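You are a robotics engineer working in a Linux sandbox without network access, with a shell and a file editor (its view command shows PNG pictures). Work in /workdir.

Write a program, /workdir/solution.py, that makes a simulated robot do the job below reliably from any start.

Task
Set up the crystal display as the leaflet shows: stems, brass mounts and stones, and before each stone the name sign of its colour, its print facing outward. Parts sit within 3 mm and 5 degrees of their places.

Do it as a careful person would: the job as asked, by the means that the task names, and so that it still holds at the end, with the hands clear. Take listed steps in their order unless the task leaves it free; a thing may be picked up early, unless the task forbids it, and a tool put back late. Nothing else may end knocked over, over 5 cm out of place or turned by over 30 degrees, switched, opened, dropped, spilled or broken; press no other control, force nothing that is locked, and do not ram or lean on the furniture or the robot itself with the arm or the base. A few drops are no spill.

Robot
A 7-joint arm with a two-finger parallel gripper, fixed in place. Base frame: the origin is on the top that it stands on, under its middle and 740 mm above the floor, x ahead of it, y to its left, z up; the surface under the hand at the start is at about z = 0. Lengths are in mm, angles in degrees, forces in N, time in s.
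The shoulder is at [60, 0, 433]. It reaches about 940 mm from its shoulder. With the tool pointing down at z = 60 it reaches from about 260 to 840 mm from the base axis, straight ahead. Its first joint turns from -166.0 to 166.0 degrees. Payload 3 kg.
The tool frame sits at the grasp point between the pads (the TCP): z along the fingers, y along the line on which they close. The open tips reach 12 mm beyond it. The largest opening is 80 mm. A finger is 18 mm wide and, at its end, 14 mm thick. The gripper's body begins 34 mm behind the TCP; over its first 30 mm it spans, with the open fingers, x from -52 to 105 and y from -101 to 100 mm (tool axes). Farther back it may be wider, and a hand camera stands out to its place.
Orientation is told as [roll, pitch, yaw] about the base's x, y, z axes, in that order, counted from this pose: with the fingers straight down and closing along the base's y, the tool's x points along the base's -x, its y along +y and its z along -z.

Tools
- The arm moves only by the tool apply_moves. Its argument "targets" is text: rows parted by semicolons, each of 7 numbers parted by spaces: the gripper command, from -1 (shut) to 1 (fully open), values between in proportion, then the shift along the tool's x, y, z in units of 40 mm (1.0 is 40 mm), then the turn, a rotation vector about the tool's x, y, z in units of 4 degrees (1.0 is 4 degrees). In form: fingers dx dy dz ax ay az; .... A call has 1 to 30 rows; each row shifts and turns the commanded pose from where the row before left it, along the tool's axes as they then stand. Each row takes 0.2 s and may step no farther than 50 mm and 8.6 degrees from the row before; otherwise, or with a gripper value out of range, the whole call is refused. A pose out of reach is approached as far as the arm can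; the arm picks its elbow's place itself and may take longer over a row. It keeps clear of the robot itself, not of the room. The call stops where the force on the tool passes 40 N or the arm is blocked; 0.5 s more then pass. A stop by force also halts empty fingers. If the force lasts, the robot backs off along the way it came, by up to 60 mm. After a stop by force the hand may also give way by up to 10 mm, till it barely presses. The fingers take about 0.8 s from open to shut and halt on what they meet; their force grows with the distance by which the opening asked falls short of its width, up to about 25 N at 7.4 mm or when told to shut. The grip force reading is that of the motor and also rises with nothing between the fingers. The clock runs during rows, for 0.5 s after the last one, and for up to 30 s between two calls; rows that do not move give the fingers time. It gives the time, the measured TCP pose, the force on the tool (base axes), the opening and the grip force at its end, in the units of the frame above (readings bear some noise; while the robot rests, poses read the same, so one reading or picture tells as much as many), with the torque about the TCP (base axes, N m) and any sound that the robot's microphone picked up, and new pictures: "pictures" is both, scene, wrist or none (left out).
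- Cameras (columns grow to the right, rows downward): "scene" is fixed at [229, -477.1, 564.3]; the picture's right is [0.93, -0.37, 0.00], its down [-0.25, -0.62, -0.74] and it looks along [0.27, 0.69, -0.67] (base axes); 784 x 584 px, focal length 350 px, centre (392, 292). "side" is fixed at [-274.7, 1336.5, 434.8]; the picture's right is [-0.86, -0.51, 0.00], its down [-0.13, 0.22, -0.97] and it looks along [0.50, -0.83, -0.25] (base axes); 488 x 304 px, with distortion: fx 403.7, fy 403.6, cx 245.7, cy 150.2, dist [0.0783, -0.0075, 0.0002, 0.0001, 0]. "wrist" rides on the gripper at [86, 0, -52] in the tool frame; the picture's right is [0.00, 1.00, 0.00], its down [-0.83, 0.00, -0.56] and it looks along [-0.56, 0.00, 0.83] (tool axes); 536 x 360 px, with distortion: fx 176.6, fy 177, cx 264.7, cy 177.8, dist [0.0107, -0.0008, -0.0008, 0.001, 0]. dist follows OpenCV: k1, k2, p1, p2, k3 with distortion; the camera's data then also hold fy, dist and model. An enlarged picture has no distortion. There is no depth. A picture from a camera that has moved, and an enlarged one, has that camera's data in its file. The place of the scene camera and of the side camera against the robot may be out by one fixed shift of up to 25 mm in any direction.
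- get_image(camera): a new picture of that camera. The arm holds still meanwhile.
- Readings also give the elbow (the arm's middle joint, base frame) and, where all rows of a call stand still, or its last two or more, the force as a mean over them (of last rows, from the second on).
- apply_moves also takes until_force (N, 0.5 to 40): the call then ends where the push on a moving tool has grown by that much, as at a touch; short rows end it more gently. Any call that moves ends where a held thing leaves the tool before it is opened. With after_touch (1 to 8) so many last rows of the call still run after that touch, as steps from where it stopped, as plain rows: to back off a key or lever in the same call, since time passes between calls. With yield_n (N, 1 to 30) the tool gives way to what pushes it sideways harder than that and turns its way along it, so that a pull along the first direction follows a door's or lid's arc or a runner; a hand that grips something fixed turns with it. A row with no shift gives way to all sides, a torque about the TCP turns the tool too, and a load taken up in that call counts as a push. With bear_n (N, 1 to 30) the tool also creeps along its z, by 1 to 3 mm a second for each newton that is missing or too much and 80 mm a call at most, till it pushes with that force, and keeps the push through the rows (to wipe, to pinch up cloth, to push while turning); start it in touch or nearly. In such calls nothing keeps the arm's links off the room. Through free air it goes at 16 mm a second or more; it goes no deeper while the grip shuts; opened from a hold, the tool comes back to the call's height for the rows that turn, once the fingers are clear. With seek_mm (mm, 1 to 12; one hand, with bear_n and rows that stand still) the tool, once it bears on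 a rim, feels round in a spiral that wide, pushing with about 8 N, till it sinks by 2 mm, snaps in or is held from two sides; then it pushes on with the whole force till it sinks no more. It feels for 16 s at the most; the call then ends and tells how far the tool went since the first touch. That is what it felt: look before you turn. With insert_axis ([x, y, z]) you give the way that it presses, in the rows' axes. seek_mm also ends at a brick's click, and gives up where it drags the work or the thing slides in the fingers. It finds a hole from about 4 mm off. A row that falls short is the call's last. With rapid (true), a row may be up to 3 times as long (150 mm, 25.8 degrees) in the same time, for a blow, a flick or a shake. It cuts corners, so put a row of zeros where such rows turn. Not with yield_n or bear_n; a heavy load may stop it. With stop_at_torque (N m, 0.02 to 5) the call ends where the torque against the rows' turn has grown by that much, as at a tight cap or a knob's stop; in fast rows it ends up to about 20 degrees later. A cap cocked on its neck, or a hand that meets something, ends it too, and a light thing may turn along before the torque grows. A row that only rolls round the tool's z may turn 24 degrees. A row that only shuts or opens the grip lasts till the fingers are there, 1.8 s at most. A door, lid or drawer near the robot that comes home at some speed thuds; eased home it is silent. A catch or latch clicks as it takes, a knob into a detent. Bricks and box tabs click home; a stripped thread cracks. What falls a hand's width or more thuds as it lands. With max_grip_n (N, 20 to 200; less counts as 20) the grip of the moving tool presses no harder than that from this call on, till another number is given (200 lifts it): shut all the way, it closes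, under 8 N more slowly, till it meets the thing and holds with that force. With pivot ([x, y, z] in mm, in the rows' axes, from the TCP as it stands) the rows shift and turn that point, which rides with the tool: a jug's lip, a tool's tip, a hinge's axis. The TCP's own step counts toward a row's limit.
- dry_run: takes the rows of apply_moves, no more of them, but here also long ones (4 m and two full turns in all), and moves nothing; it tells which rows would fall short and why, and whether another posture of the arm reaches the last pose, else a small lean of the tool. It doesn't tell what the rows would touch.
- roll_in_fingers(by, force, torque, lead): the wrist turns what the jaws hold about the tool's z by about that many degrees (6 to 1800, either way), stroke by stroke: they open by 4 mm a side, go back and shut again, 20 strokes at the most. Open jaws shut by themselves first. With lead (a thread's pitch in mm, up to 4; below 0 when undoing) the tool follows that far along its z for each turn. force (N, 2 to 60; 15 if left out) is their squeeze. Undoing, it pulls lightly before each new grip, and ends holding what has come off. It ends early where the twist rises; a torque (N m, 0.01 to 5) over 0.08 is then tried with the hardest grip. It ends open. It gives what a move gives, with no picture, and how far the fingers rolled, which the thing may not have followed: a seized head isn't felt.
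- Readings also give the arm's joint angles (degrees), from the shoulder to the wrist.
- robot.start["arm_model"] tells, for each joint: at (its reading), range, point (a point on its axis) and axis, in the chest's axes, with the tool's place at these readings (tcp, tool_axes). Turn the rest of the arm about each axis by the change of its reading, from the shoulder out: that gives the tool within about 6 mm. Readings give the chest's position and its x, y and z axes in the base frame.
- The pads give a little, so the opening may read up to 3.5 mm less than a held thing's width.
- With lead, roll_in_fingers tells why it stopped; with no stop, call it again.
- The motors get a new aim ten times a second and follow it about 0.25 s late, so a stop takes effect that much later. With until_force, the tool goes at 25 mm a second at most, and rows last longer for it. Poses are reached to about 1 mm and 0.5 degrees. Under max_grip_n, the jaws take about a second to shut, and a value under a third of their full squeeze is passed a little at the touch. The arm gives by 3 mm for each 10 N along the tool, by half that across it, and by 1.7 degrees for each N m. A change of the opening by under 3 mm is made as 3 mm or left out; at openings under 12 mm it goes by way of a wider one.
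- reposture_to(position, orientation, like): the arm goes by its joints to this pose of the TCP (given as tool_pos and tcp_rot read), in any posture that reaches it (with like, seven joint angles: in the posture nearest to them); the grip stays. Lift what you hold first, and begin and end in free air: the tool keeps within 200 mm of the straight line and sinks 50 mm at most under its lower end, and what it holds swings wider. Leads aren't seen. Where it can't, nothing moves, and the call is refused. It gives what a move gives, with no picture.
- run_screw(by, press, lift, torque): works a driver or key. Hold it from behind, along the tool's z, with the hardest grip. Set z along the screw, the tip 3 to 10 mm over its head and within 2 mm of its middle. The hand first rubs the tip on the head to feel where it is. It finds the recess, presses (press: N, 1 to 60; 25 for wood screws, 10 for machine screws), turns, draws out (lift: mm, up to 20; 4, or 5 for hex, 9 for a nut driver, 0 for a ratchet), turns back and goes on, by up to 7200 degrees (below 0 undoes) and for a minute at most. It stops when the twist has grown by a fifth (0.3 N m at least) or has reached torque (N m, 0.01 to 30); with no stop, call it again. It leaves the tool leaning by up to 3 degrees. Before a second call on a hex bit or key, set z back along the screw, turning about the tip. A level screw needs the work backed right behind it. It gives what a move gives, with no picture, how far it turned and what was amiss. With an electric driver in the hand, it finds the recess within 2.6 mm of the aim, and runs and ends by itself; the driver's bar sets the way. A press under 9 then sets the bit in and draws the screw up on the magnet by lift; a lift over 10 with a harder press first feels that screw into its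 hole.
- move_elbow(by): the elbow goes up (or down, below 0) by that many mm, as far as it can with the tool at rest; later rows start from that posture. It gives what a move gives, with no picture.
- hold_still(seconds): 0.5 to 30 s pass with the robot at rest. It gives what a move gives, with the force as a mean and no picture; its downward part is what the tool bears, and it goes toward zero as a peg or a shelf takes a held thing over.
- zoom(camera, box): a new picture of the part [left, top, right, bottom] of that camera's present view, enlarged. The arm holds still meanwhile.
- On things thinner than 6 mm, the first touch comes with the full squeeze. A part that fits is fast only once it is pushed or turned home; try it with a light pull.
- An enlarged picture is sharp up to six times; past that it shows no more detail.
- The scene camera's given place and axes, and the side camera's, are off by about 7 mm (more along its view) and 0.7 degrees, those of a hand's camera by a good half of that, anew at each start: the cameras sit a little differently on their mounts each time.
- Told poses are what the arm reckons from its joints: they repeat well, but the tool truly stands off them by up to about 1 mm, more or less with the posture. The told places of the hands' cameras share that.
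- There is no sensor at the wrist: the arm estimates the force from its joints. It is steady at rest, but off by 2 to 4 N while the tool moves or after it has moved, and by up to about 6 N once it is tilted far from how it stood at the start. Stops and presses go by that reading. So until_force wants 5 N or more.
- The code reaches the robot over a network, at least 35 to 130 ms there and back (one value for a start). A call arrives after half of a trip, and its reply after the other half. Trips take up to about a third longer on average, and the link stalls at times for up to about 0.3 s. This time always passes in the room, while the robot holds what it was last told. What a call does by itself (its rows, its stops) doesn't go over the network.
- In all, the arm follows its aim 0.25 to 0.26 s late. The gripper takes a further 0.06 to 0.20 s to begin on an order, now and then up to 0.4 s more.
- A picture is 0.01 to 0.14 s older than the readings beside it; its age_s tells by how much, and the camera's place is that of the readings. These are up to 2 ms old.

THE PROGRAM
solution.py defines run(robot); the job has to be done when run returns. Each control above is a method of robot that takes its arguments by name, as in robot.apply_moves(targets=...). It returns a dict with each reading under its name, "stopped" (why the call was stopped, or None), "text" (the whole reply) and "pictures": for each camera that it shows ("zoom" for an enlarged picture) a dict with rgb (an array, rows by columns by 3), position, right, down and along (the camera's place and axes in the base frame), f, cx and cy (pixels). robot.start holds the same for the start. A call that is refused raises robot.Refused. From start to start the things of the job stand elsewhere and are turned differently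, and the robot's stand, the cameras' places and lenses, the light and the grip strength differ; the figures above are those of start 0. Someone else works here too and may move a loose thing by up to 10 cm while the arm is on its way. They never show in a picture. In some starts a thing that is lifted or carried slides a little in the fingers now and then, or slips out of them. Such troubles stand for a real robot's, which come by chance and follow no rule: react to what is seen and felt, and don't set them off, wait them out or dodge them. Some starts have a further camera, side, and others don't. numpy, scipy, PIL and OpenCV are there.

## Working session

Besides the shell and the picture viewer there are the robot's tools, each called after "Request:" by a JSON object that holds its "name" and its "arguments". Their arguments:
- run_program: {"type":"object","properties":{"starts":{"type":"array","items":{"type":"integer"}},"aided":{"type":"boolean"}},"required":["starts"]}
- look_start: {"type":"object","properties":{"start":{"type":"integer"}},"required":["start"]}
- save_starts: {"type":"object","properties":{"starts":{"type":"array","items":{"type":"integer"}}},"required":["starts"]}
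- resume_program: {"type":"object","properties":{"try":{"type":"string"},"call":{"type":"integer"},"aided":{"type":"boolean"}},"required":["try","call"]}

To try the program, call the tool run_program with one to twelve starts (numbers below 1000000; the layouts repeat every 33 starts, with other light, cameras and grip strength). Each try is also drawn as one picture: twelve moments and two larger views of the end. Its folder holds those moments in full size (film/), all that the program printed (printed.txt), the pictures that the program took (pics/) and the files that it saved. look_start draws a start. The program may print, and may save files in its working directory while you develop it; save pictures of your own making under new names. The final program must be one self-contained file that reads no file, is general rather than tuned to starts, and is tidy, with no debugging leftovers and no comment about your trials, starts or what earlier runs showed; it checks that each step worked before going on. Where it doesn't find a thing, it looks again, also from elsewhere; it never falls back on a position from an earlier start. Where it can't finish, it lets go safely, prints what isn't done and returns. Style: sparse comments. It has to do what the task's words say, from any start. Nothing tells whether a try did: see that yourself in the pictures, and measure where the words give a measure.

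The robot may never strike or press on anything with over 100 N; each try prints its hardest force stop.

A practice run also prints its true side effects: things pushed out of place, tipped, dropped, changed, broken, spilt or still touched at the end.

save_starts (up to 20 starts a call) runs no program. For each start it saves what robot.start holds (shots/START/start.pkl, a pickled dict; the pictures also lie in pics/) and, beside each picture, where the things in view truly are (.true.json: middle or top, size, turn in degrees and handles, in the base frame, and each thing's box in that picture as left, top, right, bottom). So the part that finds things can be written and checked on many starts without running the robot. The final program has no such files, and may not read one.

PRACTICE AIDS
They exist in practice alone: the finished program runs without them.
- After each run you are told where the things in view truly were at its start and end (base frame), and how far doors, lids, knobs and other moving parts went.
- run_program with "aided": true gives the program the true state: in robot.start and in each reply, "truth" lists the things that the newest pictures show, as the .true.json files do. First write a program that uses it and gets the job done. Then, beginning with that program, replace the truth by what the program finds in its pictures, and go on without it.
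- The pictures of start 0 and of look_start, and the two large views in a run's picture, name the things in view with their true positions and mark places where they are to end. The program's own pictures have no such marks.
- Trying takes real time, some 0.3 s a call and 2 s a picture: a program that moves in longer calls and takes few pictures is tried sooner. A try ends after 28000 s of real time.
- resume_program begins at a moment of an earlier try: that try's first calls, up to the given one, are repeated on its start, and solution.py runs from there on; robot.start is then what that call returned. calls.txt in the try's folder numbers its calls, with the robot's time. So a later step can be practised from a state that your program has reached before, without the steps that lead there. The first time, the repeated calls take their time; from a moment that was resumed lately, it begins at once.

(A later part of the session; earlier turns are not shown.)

```bash
cd /workdir && wc -l src/*.py && cat src/90_run.py
```

```text
   161 src/10_kin.py
   129 src/20_view.py
   234 src/30_shapes.py
   157 src/40_fit.py
   108 src/45_layout.py
   340 src/47_scene.py
    37 src/48_leaflet.py
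   212 src/50_plan.py
   287 src/55_grasp.py
    81 src/60_arm.py
   365 src/70_job.py
   412 src/80_build.py
   289 src/90_run.py
  2812 total


# ---------------------------------------------------------------- the job

class Place:
    """A seat of the display, with the part that belongs into it."""

    def __init__(self, kind, colour, seat, below=None):
        self.kind, self.colour, self.seat, self.below = kind, colour, seat, below
        self.part = None


def places_of(design):
    """Signs, stems, mounts and stones; within each step the order leaves the hand most room."""
    signs = [Place(SIGN, colour, pose((SLOT_X, y, BASE_TOP - SIGN.depth))) for (colour, _), y in zip(design, PLACES)]
    stems = [Place(STEMS[n], None, pose((HOLE_X, y, BASE_TOP - STEMS[n].depth))) for (_, n), y in zip(design, PLACES)]
    mounts = [Place(MOUNT, None, pose((0, 0, p.kind.shape.height - MOUNT.depth)), p) for p in stems]
    stones = [Place(STONES[c], c, pose((0, 0, MOUNT.shape.height - STONES[c].depth)), p)
              for (c, _), p in zip(design, mounts)]
    rising = np.argsort([n for _, n in design], kind='stable')
    return ([signs[k] for k in (2, 0, 4, 1, 3)] + [stems[k] for k in rising[::-1]]
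            + [mounts[k] for k in rising] + [stones[k] for k in rising])


class Builder(Handler):
    """Builds the display, clearing the way and mending mishaps as it goes."""

    places = ()

    def holder(self, place):
        return place.below.part if place.below else self.scene.base

    def spare(self, kind, colour):
        used = [p.part for p in self.places]
        return [p for p in self.scene.parts if p.kind is kind and p.colour == colour and p not in used]

    def clearings(self, part):
        """Two roomy spots on the mat within easy reach."""
        pts = mat_grid(self.scene.table, 0, 25.0, 70).reshape(-1, 3)
        room, spots = roominess(self.scene, part, pts), []
        for k in np.argsort(0.04 * np.linalg.norm(pts - part.middle, axis=1) - room)[:300]:
            if len(spots) < 2 and room[k] > 45 and all(np.linalg.norm(pts[k] - s) > 120 for s in spots):
                spots.append(pts[k])
        return spots

    def parking(self, part):
        """Holders and seats where a part can be stood up in between, the roomiest first."""
        scene = self.scene
        rack, seats = {'sign': (scene.sign_rack, SIGN_SEATS), 'stem': (scene.stem_rack, STEM_SEATS)}.get(
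            part.kind.name, (None, None))
        if not rack:
            return [(None, upright(*s, yaw)) for s in self.clearings(part) for yaw in (0, 25)]
        others = [b for p in scene.parts for b in p.blocks]
        seats = [s for s in seats if min(b.distance(apply(rack.T @ s, 28 * Z)) for b in others) > 12]
        seats.sort(key=lambda s: abs(np.linalg.norm((rack.T @ s)[:2, 3]) - 480))
        return [(rack, s @ upright(0, 0, 0, t)) for s in seats for t in (0, 180)[:1 + (rack is scene.sign_rack)]]

    def bedding(self, part, leans):
        """Poses a little over the clearings in which a part can be let go to lie there."""
        beds = []
        for R, spot, yaw in itertools.product(leans, self.clearings(part), self.rng.permutation(every(45))):
            T = upright(*spot, yaw) @ pose(R=R) @ pose(-part.shape.middle)
            beds.append((None, shifted(T, (14 - apply(T, part.shape.points)[:, 2].min()) * Z)))
        return beds

    def move(self, part, plan, holder, seat):
        self.take(part, plan)
        self.vacate(part)
        self.put(holder, seat)
        return True

    def vacate(self, part):
        for place in self.places:
            if place.part and place.part.rests_on(part):
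                place.part = None

    def park(self, part, options, onward=None):
        """Sets a part down at the first option that it can be taken to and where the onward test holds."""
        for holder, seat in options:
            plan = self.plan(part, holder, seat)
            with self.scene.supposing({part: (holder, seat)}):
                good = plan and (not onward or onward())
            if good:
                return self.move(part, plan, holder, seat)
        return False

    def rescue(self, part, onward):
        """Stands up a part that has fallen, or else brings it to where that is easier."""
        beds = self.bedding(part, [part.T[:3, :3] if lean_of(part.T) < 125 else turn(Y, 95)])
        return (self.park(part, self.parking(part), onward) or self.park(part, self.parking(part))
                or self.park(part, beds[:8], onward) or self.park(part, beds)
                or (not part.holder and self.push(part)))

    def dig_out(self, part, onward=None):
        """Parks a part, or else the nearest one that may be in the way."""
        parts = self.scene.parts
        near = [p for p in parts if p is not part and np.linalg.norm(p.middle - part.middle) < 140
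                and (not p.holder or part.fallen) and not any(q.holder is p for q in parts)]
        near.sort(key=lambda p: np.linalg.norm(p.middle - part.middle) + 100 * bool(p.holder))
        return (self.park(part, self.parking(part), onward) or any(self.park(p, self.parking(p)) for p in near)
                or (not part.holder and self.push(part, far=True)))

    def make_room(self):
        """Moves those loose parts beforehand that signs and stems would shut in."""
        scene = self.scene
        for part in [p for p in scene.parts if not p.holder and scene.base.blocks[0].distance(p.middle) < 110]:
            for _ in range(3):
                with scene.supposing(self.furnished()):
                    spots = self.parking(part)[:2]
                    free = any(plan and plan.cost < 7.5 for plan in (self.plan(part, *s) for s in spots))
                if free or part not in scene.parts or not self.attempt(self.dig_out, part):
                    break

    def furnished(self):
        """Signs and stems as they will stand in the base."""
        moves = {}
        for place in self.places:
            spare = [p for p in self.spare(place.kind, place.colour) if p not in moves]
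            if spare and not place.below and not place.part:
                moves[spare[0]] = self.scene.base, place.seat
        return moves

    def shift_for(self, holder, works):
        """A sign to pull at and a small shift of its holder after which the test holds."""
        scene = self.scene
        handles = sorted((p for p in scene.parts if p.holder is holder and p.kind is SIGN),
                         key=lambda p: np.linalg.norm(p.local[:2, 3]))
        others = [b for t in scene.things + scene.parts if t.root is not holder for b in t.blocks] + STAND[1:2]
        rim = balls_of(holder.shape, holder.T)
        away = unit((holder.middle - SHOULDER) * [1, 1, 0])
        for length, heading in itertools.product((30, 44), (0, 30, -30, 60, -60, 90, -90, 120, -120, 150, -150, 180)):
            shift = length * turn(Z, heading) @ away
            if hand_gaps([pose(shift * part) for part in (0.5, 1)], rim, others).min() > 5:
                with scene.supposing({holder: shifted(holder.T, shift)}):
                    good = works()
                handle = good and next((h for h in handles if self.plan_drag(h, shift)), None)
                if handle:
                    return handle, shift
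        return None, None

    def reach_sign(self, part, place):
        """Makes way for a sign that can't go straight into its slot."""
        scene = self.scene

        def direct():
            return self.plan(part, scene.base, place.seat)

        if self.park(part, self.parking(part), direct):
            return True
        for holder in (scene.sign_rack, scene.base):
            if not holder.origin:
                handle, shift = self.shift_for(holder, direct)
                if handle:
                    holder.origin = [holder.T]
                    self.drag(handle, shift)
                    return True
        return self.dig_out(part, direct)

    def restore_base(self):
        base = self.scene.base
        for _ in range(3):
            shift = (base.origin[0] - base.T)[:3, 3] * [1, 1, 0]
            handles = sorted((p for p in self.scene.parts if p.holder is base and p.kind is SIGN),
                             key=lambda p: abs(p.local[1, 3]))
            handle = next((h for h in handles if np.linalg.norm(shift) > 1 and self.plan_drag(h, shift)), None)
            if handle:
                self.drag(handle, shift + 0.5 * unit(shift))

    def fill(self, place):
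        """One move toward filling a place; tells whether any could be made."""
        holder, part = self.holder(place), self.part
        if not part:
            return self.fetch(place, holder)
        if part.kind is not place.kind or part.colour != place.colour or part.trials > 1:
            return self.set_down()
        self.put(holder, place.seat)
        place.part = part
        return True

    def fetch(self, place, holder):
        """Takes up a part for a place, a fallen one first, or else makes way for that."""
        def direct():
            return self.plan(part, holder, place.seat)

        parts = self.spare(place.kind, place.colour)
        if not parts:
            return self.search(place.kind, place.colour)
        parts.sort(key=lambda p: (p.holder is not holder, not p.fallen, p.root is self.scene.base,
                                  np.linalg.norm(p.middle - holder.middle)))
        for part in parts:
            plan = direct()
            if plan:
                self.take(part, plan)
                return True
            if part.fallen and self.rescue(part, direct):
                return True
        for part in parts:
            if self.reach_sign(part, place) if part.kind is SIGN and not part.fallen else self.dig_out(part, direct):
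                return True
        return False

    def set_down(self):
        """Frees the hand: stands the part up somewhere or, failing that, lays it on the mat."""
        part = self.part
        part.T = self.arm.T @ self.held
        leans = [turn(Y, tilt) @ DOWN @ self.held[:3, :3] for tilt in (0, -25, 25, -45, 45)]
        leans.sort(key=lambda R: abs(lean_of(R) - 90))
        for holder, seat in self.parking(part) * (part.trials < 3) + self.bedding(part, leans):
            if self.target(part, holder, seat).visit(self.grip, self.held, self.arm.q):
                self.put(holder, seat)
                return True
        return False

    def attempt(self, action, *args):
        """Runs a step; after a mishap it corrects the scene and tells that another try is worth it."""
        going = True
        try:
            going = action(*args)
        except Trouble as trouble:
            print('Trouble:', trouble)
            if isinstance(trouble, Mishap):
                self.vacate(trouble.part)
            if isinstance(trouble, Missing):
                self.forget(trouble.part)
        self.recover()
        return going

    def complete(self, places):
        """Fills the places of one step, coming back to those that did not work at first."""
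        for _ in range(3):
            for place in places:
                for _ in range(12):
                    if place.part or not self.holder(place) or not self.attempt(self.fill, place):
                        break

    def build(self):
        self.places = places_of(self.take_stock())
        signs, *steps = [self.places[k:k + len(PLACES)] for k in range(0, len(self.places), len(PLACES))]
        self.make_room()
        signs.sort(key=self.urgency)
        for again in range(3):
            self.complete(signs)
            if self.scene.base.origin and not again:
                self.attempt(self.restore_base)
            if not again:
                self.attempt(self.inspect)
                self.complete(signs)
            for places in steps:
                self.complete(places)
            self.attempt(self.inspect)
            if all(place.part for place in self.places):
                return

    def urgency(self, place):
        """Signs go first if they are shut in or are best gripped by their ends; the middle one leads."""
        plans = [self.plan(p, self.scene.base, place.seat) for p in self.spare(SIGN, place.colour)]
        if not any(plans):
            return 1
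        return 2 * (plans[0].grip.width < 20 and place.seat[1, 3] != 0)

    def inspect(self):
        """Checks every sign and the top of every column, and straightens the signs."""
        tops = [p.part for p in self.places if p.part and not any(q.below is p and q.part for q in self.places)]
        for y in (-90, 0, 90):
            near, views = [p for p in tops if abs((inv(self.scene.base.T) @ p.T)[1, 3] - y) < 50], []
            for _ in range(2 if near else 0):
                self.view_again(near, views)
            for part in near:
                self.attempt(self.confirm, part, list(views))
        for place in self.places:
            if place.kind is SIGN and place.part:
                self.attempt(self.straighten, place.part)

    def finish(self):
        if self.part:
            self.attempt(self.set_down)
        self.arm.slide(shifted(self.arm.T, max(0, 320 - self.arm.T[2, 3]) * Z), until_force=10)
        for place in self.places:
            if not place.part:
                print('Not done:', Thing(place.kind.shape, place.seat, place.kind, place.colour))


def run(robot):
    builder = Builder(robot)
    try:
        builder.build()
    except Trouble as trouble:
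        print('Not done:', trouble)
    builder.finish()
```

```bash
cd /workdir && cat src/80_build.py
```

```text
# ---------------------------------------------------------------- carrying parts

PADS = np.array([(x, 0, z) for x in (-8, -4, 0, 4, 8) for z in (-5, 3, 11)], float)


def next_try(tried, spread):
    """The likeliest offset of a seat, given those at which the part did not go in."""
    spots = np.stack(np.meshgrid(*[np.linspace(-3, 3, 25)] * 2), -1).reshape(-1, 2)
    belief = np.exp(-0.5 * ((spots / spread) ** 2).sum(1))
    for spot in tried:
        belief *= 1 - 0.97 * np.exp(-(np.linalg.norm(spots - spot, axis=1) / 0.8) ** 6)
    return spots[belief.argmax()]


class Handler(Surveyor):
    """Takes parts up and sets them down."""

    def source(self, part):
        load, blocks = balls_of(part.shape, part.T), self.scene.blocks(part)
        lifts = np.arange(0, 40.0, 2)
        clear = hand_gaps([pose(z * Z) for z in lifts], load, blocks) > 1
        return Site(self.scene, part, part.T, max(lifts[clear.argmax()] + 6, 11), 7.0, avoid=self.failed)

    def target(self, part, holder, seat):
        T = holder.T @ seat if holder else seat
        depth = holder.shape.height - seat[2, 3] if holder else 0.0
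        return Site(self.scene, part, T, depth + HOVER, 4.0, T[:3, 3] + depth * Z, self.failed)

    def plan(self, part, holder, seat):
        """The best transfer; if either end of a fallen part will do for its top, it is left with the better one."""
        plans, either = [], (part.kind.name == 'stem' or part.unread) and lean_of(part.T) > 40
        for T in [part.T] + [part.T @ part.shape.over(X)] * bool(either):
            part.T = T
            plans.append((plan_transfer(self.source(part), self.target(part, holder, seat), self.arm.q), T))
        plan, part.T = min(plans, key=lambda p: p[0].cost if p[0] else np.inf)
        return plan

    def avoid(self, visit):
        """Makes a tool pose that did not work less welcome, or rules it out if the arm fell short of it."""
        self.failed.append((visit.at, np.inf if self.arm.short else 4.0))

    def locate(self, part, spread):
        view = self.arm.look(np.r_[part.points + spread, part.points - spread], 1.3)
        if part.holder:
            self.check_seat(part.root, view)
            found = self.measure(part, [view])
        else:
            found = self.refit(part, [view], (spread, spread, spread))
        if found.score < FOUND and found.seen > 0.3:
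            raise Missing(part)
        if found.score > FOUND:
            part.T = found.T

    def grasp(self, part, plan):
        arm, visit, planned = self.arm, plan.take, part.T
        arm.open_to(plan.grip.width + 14)
        self.travel(visit.q_empty)
        view = arm.look()
        if any([self.miss(view), self.notice(view)]):
            raise Trouble('things have been moved')
        for T, spread, step in ((visit.empty[0], 6, 20), (visit.at, 3, 3.5)):
            self.locate(part, spread)
            goal = part.T @ inv(planned) @ T
            if part.kind.round and lean_of(planned) < 30:
                goal = shifted(T, apply(part.T - planned, plan.grip.spot))
            if not arm.slide(goal, step, until_force=10) and arm.miss(goal) > 2.5:
                self.avoid(visit)
                arm.slide(visit.empty[0])
                arm.slide(visit.empty[1])
                raise Missing(part) if not part.holder else Trouble('the hand met something at the %s' % part)
        arm.settle(goal, 0.6, 2)
        tips = apply(arm.T, frame(-9, 9, 0, 0, 12))[:, 2].min() - part.points[:, 2].min()
        if 0 < tips < 3.5 and lean_of(planned) > 30:
            arm.slide(shifted(arm.T, (0.2 - tips) * Z), step=1)
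        arm.open_to(0)
        self.grip, held = plan.grip, inv(arm.T) @ part.T
        if not self.gripping():
            self.avoid(visit)
            self.let_go(visit)
            raise Missing(part) if not part.holder else Trouble('the fingers missed the %s' % part)
        return self.squared(held, plan.held)

    @staticmethod
    def squared(held, planned):
        """The pads centre a part between them and turn it to their faces."""
        spin = rotvec(held[:3, :3] @ planned[:3, :3].T)
        if abs(spin).max() > 8:
            spin = np.zeros(3)
        return pose([held[0, 3], planned[1, 3], held[2, 3]], turn(Y, spin[1]) @ planned[:3, :3])

    def let_go(self, visit):
        arm = self.arm
        self.part = None
        arm.open_to(max(arm.opening, self.grip.width) + 8)
        offset = arm.T[:3, 3] - visit.at[:3, 3]
        for T in visit.empty:
            arm.slide(pose(T[:3, 3] + offset, arm.T[:3, :3]))

    def take(self, part, plan):
        arm, visit = self.arm, plan.take
        self.held = self.taken = self.grasp(part, plan)
        offset = arm.T[:3, 3] - visit.at[:3, 3]
        for T in visit.loaded:
            arm.slide(pose(T[:3, 3] + offset, arm.T[:3, :3]), step=10, until_force=25)
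            if not self.gripping():
                arm.open_to(0)
            if arm.opening < min(3.0, self.grip.width / 2):
                self.avoid(visit)
                arm.slide(shifted(visit.loaded[-1], offset), until_force=15)
                if not part.holder:
                    raise Missing(part)
                self.locate(part, 3)
                raise Trouble('the %s stayed behind' % part)
        part.holder = part.seat = None
        self.part = part

    def hold_in(self, views):
        """Measures how the part lies in the fingers; tells whether it seems to have slid or swung."""
        shape, tool = self.part.shape, self.arm.T
        for view in views:
            view.carry(tool @ inv(view.tool))
        if self.grip.edge_on:
            T = fit_corners(tool @ self.taken, views, apply(tool, 3 * Z))
            T = fit(shape, T, views, FREE[:4], (1, 1, 1, 1), (), (0.4, 0.5, 0.5, 0.7), True).T
            slid = abs(apply(T - tool @ self.taken, shape.points)).max() > 3
        else:
            T, slid = self.fit_hold(shape, tool, views)
        self.held, self.part.T = inv(tool) @ T, T
        return slid

    def fit_hold(self, shape, tool, views):
        down = unit(np.cross(np.cross(tool[:3, 1], -Z), tool[:3, 1]))
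        pads = pose(tool[:3, 3], np.stack([np.cross(tool[:3, 1], down), tool[:3, 1], down], 1))

        def refined(T):
            return fit(shape, T, views, ways_in(tool, T, range(6)), (2, 1, 2, 1, 2, 2), (),
                       (0.5, 0.4, 0.6, 0.4, 0.7, 1), True)

        def merit(found):
            pinched = min(b.moved(found.T).distance(apply(tool, PADS)).min() for b in shape.blocks) < 0
            return (found.score - 0.2) * np.sqrt(found.length) * pinched

        best = kept = refined(tool @ self.taken)
        starts = [(4, 0), (13, 0), (22, 0), (31, 0), (3, 10), (3, -10), (4, 22), (4, -22), (16, 15), (16, -15)]
        for sag, swing in starts[:1 if kept.score > 0.72 else None]:
            T = pads @ pose(sag * Z, turn(Y, swing)) @ inv(pads) @ tool @ self.taken
            aside = 1 + sag / 15 + 3 * bool(swing)
            found = refined(fit(shape, T, views, ways_in(pads, T, [0, 1, 2, 4]), (aside, 0.7, 5.5, 7), (),
                                (aside / 7, 0.4, 3, 3), True).T)
            if found.score > kept.score + 0.1 and merit(found) > merit(best):
                best = found
        return best.T, best is not kept

    def looks_aside(self):
        """Pictures of the held part against two other backgrounds."""
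        arm, start, views = self.arm, self.arm.T, []
        blocks = self.scene.blocks(self.part) + self.scene.room
        for side, rise in ((1, 0.4), (-1, 1.6)):
            way = moved(start, np.outer(np.arange(0, 13, 2), side * start[:3, 1] + rise * Z))
            gap = free_gaps(way, self.balls(), blocks)
            arm.slide(way[(np.minimum.accumulate(gap) >= min(gap[0], 3)).sum() - 1], until_force=8)
            self.check_grip()
            views.append(arm.look(np.r_[self.part.points, apply(arm.T @ self.taken, self.part.shape.points)], 1.5))
            arm.slide(start, until_force=8)
        return views

    def check_seat(self, holder, view):
        """Measures where the holder stands, which may lean in its own seat."""
        root = holder.root
        found = fit(root.shape, root.T, [view], FREE[[0, 1, 2, 5]], (3, 3, 2, 1), self.scene.blocks(root))
        if found.score < FOUND and found.seen > 0.12:
            self.find_again(root)
            raise Trouble('the base or a rack has been moved')
        root.T = found.T
        if holder is not root:
            found = self.measure(holder, [view])
            if found.score < FOUND - 0.1 and found.seen > 0.3:
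                raise Missing(holder)
            holder.T = found.T

    def measure(self, part, views):
        """The fit of a seated part; from one view it is taken to be upright unless it clearly leans."""
        shape, home, single = part.shape, part.home, len(views) == 1
        blocks = self.scene.blocks(part, *[p for p in self.scene.parts if p.holder is part and p is self.part])
        level = fit(shape, home, views, FREE[:3], (2, 2, 1), blocks, (0.6, 0.6, 0.2))
        if single and level.score > 0.62:
            return level
        if part.kind is SIGN:
            play = 8 if part.holder is self.scene.base else 14
            found = fit(shape, home, views, FREE[[0, 1, 2, 4]], (play / 12, 1.2, 0.6, play), blocks, (0.3, 0.5, 0.2, 4))
        else:
            foot = pose(home[:3, 3] * [1, 1, 0] + 22 * Z)
            T = fit(shape, home, views, ways_in(foot, home, [3, 4]), (5, 5), blocks).T
            found = fit(shape, T, views, FREE, (2, 2, 2, 4, 4, 4), blocks, (1, 1, 1, 2, 2, 2))
            ray = views[0].eye - apply(found.T, shape.middle)
            sunk = max(0.0, apply(home - found.T, shape.middle)[2]) * single
            found = found._replace(T=shifted(found.T, sunk * ray / ray[2]))
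        return found if found.score > level.score + (0.12 if single else -0.05 * (part.kind is SIGN)) else level

    def line_up(self, holder, seat, doubt):
        """Brings the part to just over its seat."""
        arm, part, asides = self.arm, self.part, []
        for _ in range(4):
            site = self.target(part, holder, seat)
            visit = site.visit(self.grip, self.held, arm.q)
            if not visit:
                raise Trouble('the %s sits too awkwardly in the fingers' % part)
            self.travel(visit.q_loaded)
            for last in (False, True):
                view = arm.look(np.r_[apply(arm.T @ self.held, part.shape.points), site.seat + ring(35, 0, 8),
                                      [site.seat * [1, 1, 0] + BASE_TOP * Z]])
                if (doubt and not asides) or self.hold_in(asides + [view]):
                    asides = self.looks_aside()
                    if self.hold_in(asides + [view] * self.grip.edge_on):
                        self.taken = self.held
                        if holder:
                            break
                if holder:
                    self.check_seat(holder, view)
                if last or not holder:
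                    return visit
                goal = shifted(site.T @ upright(0, 0, 0, visit.turn) @ inv(self.held),
                               site.rise * Z + self.target(part, holder, seat).seat - site.seat)
                arm.slide(goal, step=10, until_force=8)
                self.check_grip()
        raise Trouble('the %s keeps sliding in the fingers' % part)

    def dab(self, aim, floor):
        """Lowers the part from a pose till it meets something or the tool is down at the floor."""
        arm = self.arm
        if not arm.slide(aim, step=6, until_force=8) and arm.miss(aim) > 3:
            return None
        arm.settle(aim)
        start = arm.T
        arm.slide(shifted(start, (floor - start[2, 3]) * Z), step=0.8, until_force=6)
        self.check_grip()
        return start

    def feel_in(self, mouth, home, tries):
        """Dabs the part down around where its seat should be, till it goes home."""
        arm, tried, rim = self.arm, [], mouth[2, 3]
        across = unit(np.cross(Z, mouth[:3, 1]))
        axes = np.stack([across, np.cross(Z, across)])
        if self.grip.perches and self.dab(shifted(mouth, 5 * across + 3 * Z), rim - 4) is not None:
            rim = arm.T[2, 3] + 0.3
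            arm.slide(shifted(arm.T, 2.5 * Z), step=2.5)
        for _ in range(tries):
            aim = shifted(mouth, next_try(tried, (1.1, 0.7)) @ axes + (rim + 2 - mouth[2, 3]) * Z)
            start = self.dab(aim, rim - 3.5)
            if start is None or (arm.short and rim - arm.T[2, 3] < 2.5):
                break
            tried.append(axes @ (start - mouth)[:3, 3])
            if rim - arm.T[2, 3] > 1.6:
                rim = max(rim - 1.2, arm.T[2, 3] + 1)
                if self.push_home(home):
                    return home[2, 3] - arm.T[2, 3] < 4.5
            arm.slide(shifted(arm.T, max(rim + 2 - arm.T[2, 3], 2) * Z), step=2.5)
        return False

    def put(self, holder, seat):
        arm, part = self.arm, self.part
        part.trials += 1
        for tries in (3, 4, 7) if self.grip.edge_on else (6, 14):
            visit = self.line_up(holder, seat, tries > 6 or self.grip.edge_on)
            site = self.target(part, holder, seat)
            spin = upright(0, 0, 0, visit.turn) @ inv(self.held)
            home = (holder.home @ seat if holder else seat) @ spin
            mouth = shifted(home, site.seat - apply(home @ self.held, (0, 0, 0)))
            if not holder:
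                arm.slide(shifted(home, 10 * Z), step=6, until_force=8)
                arm.slide(shifted(home, -20 * Z), step=1.5, until_force=6)
                break
            if self.feel_in(mouth, home, tries):
                break
            self.avoid(visit)
            arm.slide(shifted(mouth, HOVER * Z), step=6)
        else:
            raise Trouble('the %s does not go in' % part)
        self.check_grip()
        arm.slide(shifted(arm.T, 0.5 * Z))
        part.holder, part.seat, part.local, part.trials = holder, seat if holder else None, seat, 0
        self.let_go(visit)
        if lean_of(seat) > 30:
            self.forget(part)
        elif not holder:
            self.locate(part, 8)
        else:
            self.confirm(part, [arm.look(part.points, 1.6)])

    def push_home(self, home):
        """Lowers the part in its seat; tells whether it went down without jamming."""
        arm, drop, start = self.arm, self.grip.drop, self.arm.T
        for force in (7, 15):
            arm.slide(shifted(arm.T, (home[2, 3] + (2 if drop else -6) - arm.T[2, 3]) * Z), step=1, until_force=force)
            off = (home - arm.T)[:3, 3]
            jammed = arm.stopped and -off[2] > 2.5 + drop * self.grip.perches
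            if jammed and arm.miss(start) < 2:
                break
            if np.hypot(*off[:2]) > 1.5:
                arm.slide(shifted(arm.T, off * [1, 1, 0] * (1 - 0.8 / np.hypot(*off[:2])) + 0.5 * Z), step=1.5)
            if not jammed:
                return True
        return False

    def sits(self, part, views):
        """Whether the views show a part in its seat, rather than askew or riding high; None if it isn't there."""
        shape, found = part.shape, self.measure(part, views)
        if part.kind.name != 'stone':
            blocks = self.scene.blocks(part)
            low = fit(shape, found.T, views, FREE[:3], (2, 2, 1), blocks, (0.6, 0.6, 0.2), True)
            high = fit(shape, shifted(part.home, 6 * Z), views, FREE[:5], (2, 2, 4, 12, 6), blocks,
                       (0.6, 1, 3, 8, 3), True)
            if high.score > max(low.score + 0.04, FOUND) and apply(high.T - part.home, shape.middle)[2] > 1.8:
                part.T = high.T
                return False
        if found.score < FOUND:
            return None
        part.T = found.T
        off = np.linalg.norm(apply(found.T - part.home, shape.middle))
        return part.kind is SIGN or (off < 2.4 and lean_of(found.T) < 3.5)

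    def view_again(self, parts, views):
        """Adds a slanting view of some seated parts, unlike the others, which are brought into line with it."""
        root, before = parts[0].root, parts[0].root.T
        pts = np.concatenate([np.r_[p.points, p.middle * [1, 1, 0] + ring(50, root.shape.height, 8)] for p in parts])
        fronts = [side * p.home[:3, 0] for p in parts if p.kind is SIGN for side in (-1, 1)[:2 - p.unread]]
        aslant = facing(*fronts) if fronts else lambda sight: 6 * shortfall(angle(sight, -Z), 40)
        novel = unlike([pts.mean(0) - v.eye for v in views])
        view = self.see(pts, 240, lambda sight: aslant(sight) + novel(sight))
        self.check_seat(root, view)
        for other in views:
            other.carry(root.T @ inv(before))
        views.append(view)

    def confirm(self, part, views):
        """Makes sure of a seated part, with further views if need be; a sign seen edge-on looks like its slot."""
        colour, verdict = part.colour, None
        for more in range(4):
            if more:
                self.view_again([part], views)
            if more and part.unread:
                self.read_sign(part, views[-1:])
                if part.colour != colour or np.trace(part.T[:3, :3].T @ part.home[:3, :3]) < 0:
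                    verdict = False
                    break
            if len(views) > (part.kind is SIGN):
                verdict = self.sits(part, views[-3:])
                if verdict:
                    return
        if verdict is None:
            raise Missing(part)
        part.seat = part.local
        raise Askew(part)

    def straighten(self, sign):
        """Stands a sign upright that leans in its slot."""
        gain = 1.2
        for allowed in (1.2, 1.5, 1.7, 1.9, 1.9, 1.9):
            sway = sign.sway
            plan = np.linalg.norm(sway) > allowed and plan_righting(self.scene, sign, gain, self.arm.q, self.rng)
            if plan:
                self.stroke(sign, *plan)
                self.confirm(sign, [])
                gain = 0.4 * gain if sign.sway @ sway < 0 else min(1.6 * gain, 1.2)

    def drag(self, handle, shift):
        """Pulls the base or the sign rack along by a sign that stands in it."""
        arm, holder = self.arm, handle.holder
        plan = self.plan_drag(handle, shift)
        if not plan:
            raise Trouble('found no way to move the base or a rack')
        self.grasp(handle, plan)
        start = arm.T
        for part in (0.5, 1):
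            arm.slide(shifted(start, part * shift), step=0.7, until_force=35)
        arm.settle(shifted(start, shift), 0.5, 2)
        holder.T = shifted(holder.T, (arm.T - start)[:3, 3] * [1, 1, 0])
        self.let_go(plan.leave)
        self.see_rack(holder, 45, lambda: along(-Z, 50))

    def stroke(self, part, q, poses):
        """Sets the shut fingers at a part and moves it along."""
        arm, (_, first, last, end) = self.arm, poses
        arm.open_to(0)
        self.travel(q)
        if arm.slide(shifted(first, 12 * Z), until_force=8):
            arm.settle(shifted(first, 12 * Z), 0.5, 3)
            arm.slide(shifted(first, -5 * pressed(part) * Z), step=1.5, until_force=6)
        if arm.miss(first) < 6:
            begin = arm.T
            arm.slide(shifted(begin, -1.8 * pressed(part) * Z), step=1)
            goal = shifted(arm.T, (last - first + begin - arm.T)[:3, 3] * [1, 1, 0])
            if arm.slide(goal, step=4, until_force=12) and part.holder:
                arm.settle(goal, 0.4, 3)
            part.T = shifted(part.T, (arm.T - begin)[:3, 3])
        arm.slide(shifted(arm.T, 4 * Z), step=2)
        arm.slide(shifted(arm.T, (end - last)[:3, 3] - 4 * Z))

    def push(self, part, far=False):
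        """Moves a loose part that can't be gripped toward the open; tells whether there was a way."""
        plan = plan_push(self.scene, part, self.arm.q, self.rng, far)
        if plan:
            self.stroke(part, *plan)
            self.forget(part)
        return bool(plan)

    def plan_drag(self, handle, shift):
        source = self.source(handle)
        with self.scene.supposing({handle.holder: shifted(handle.holder.T, shift)}):
            return plan_transfer(source, self.source(handle), self.arm.q)
```

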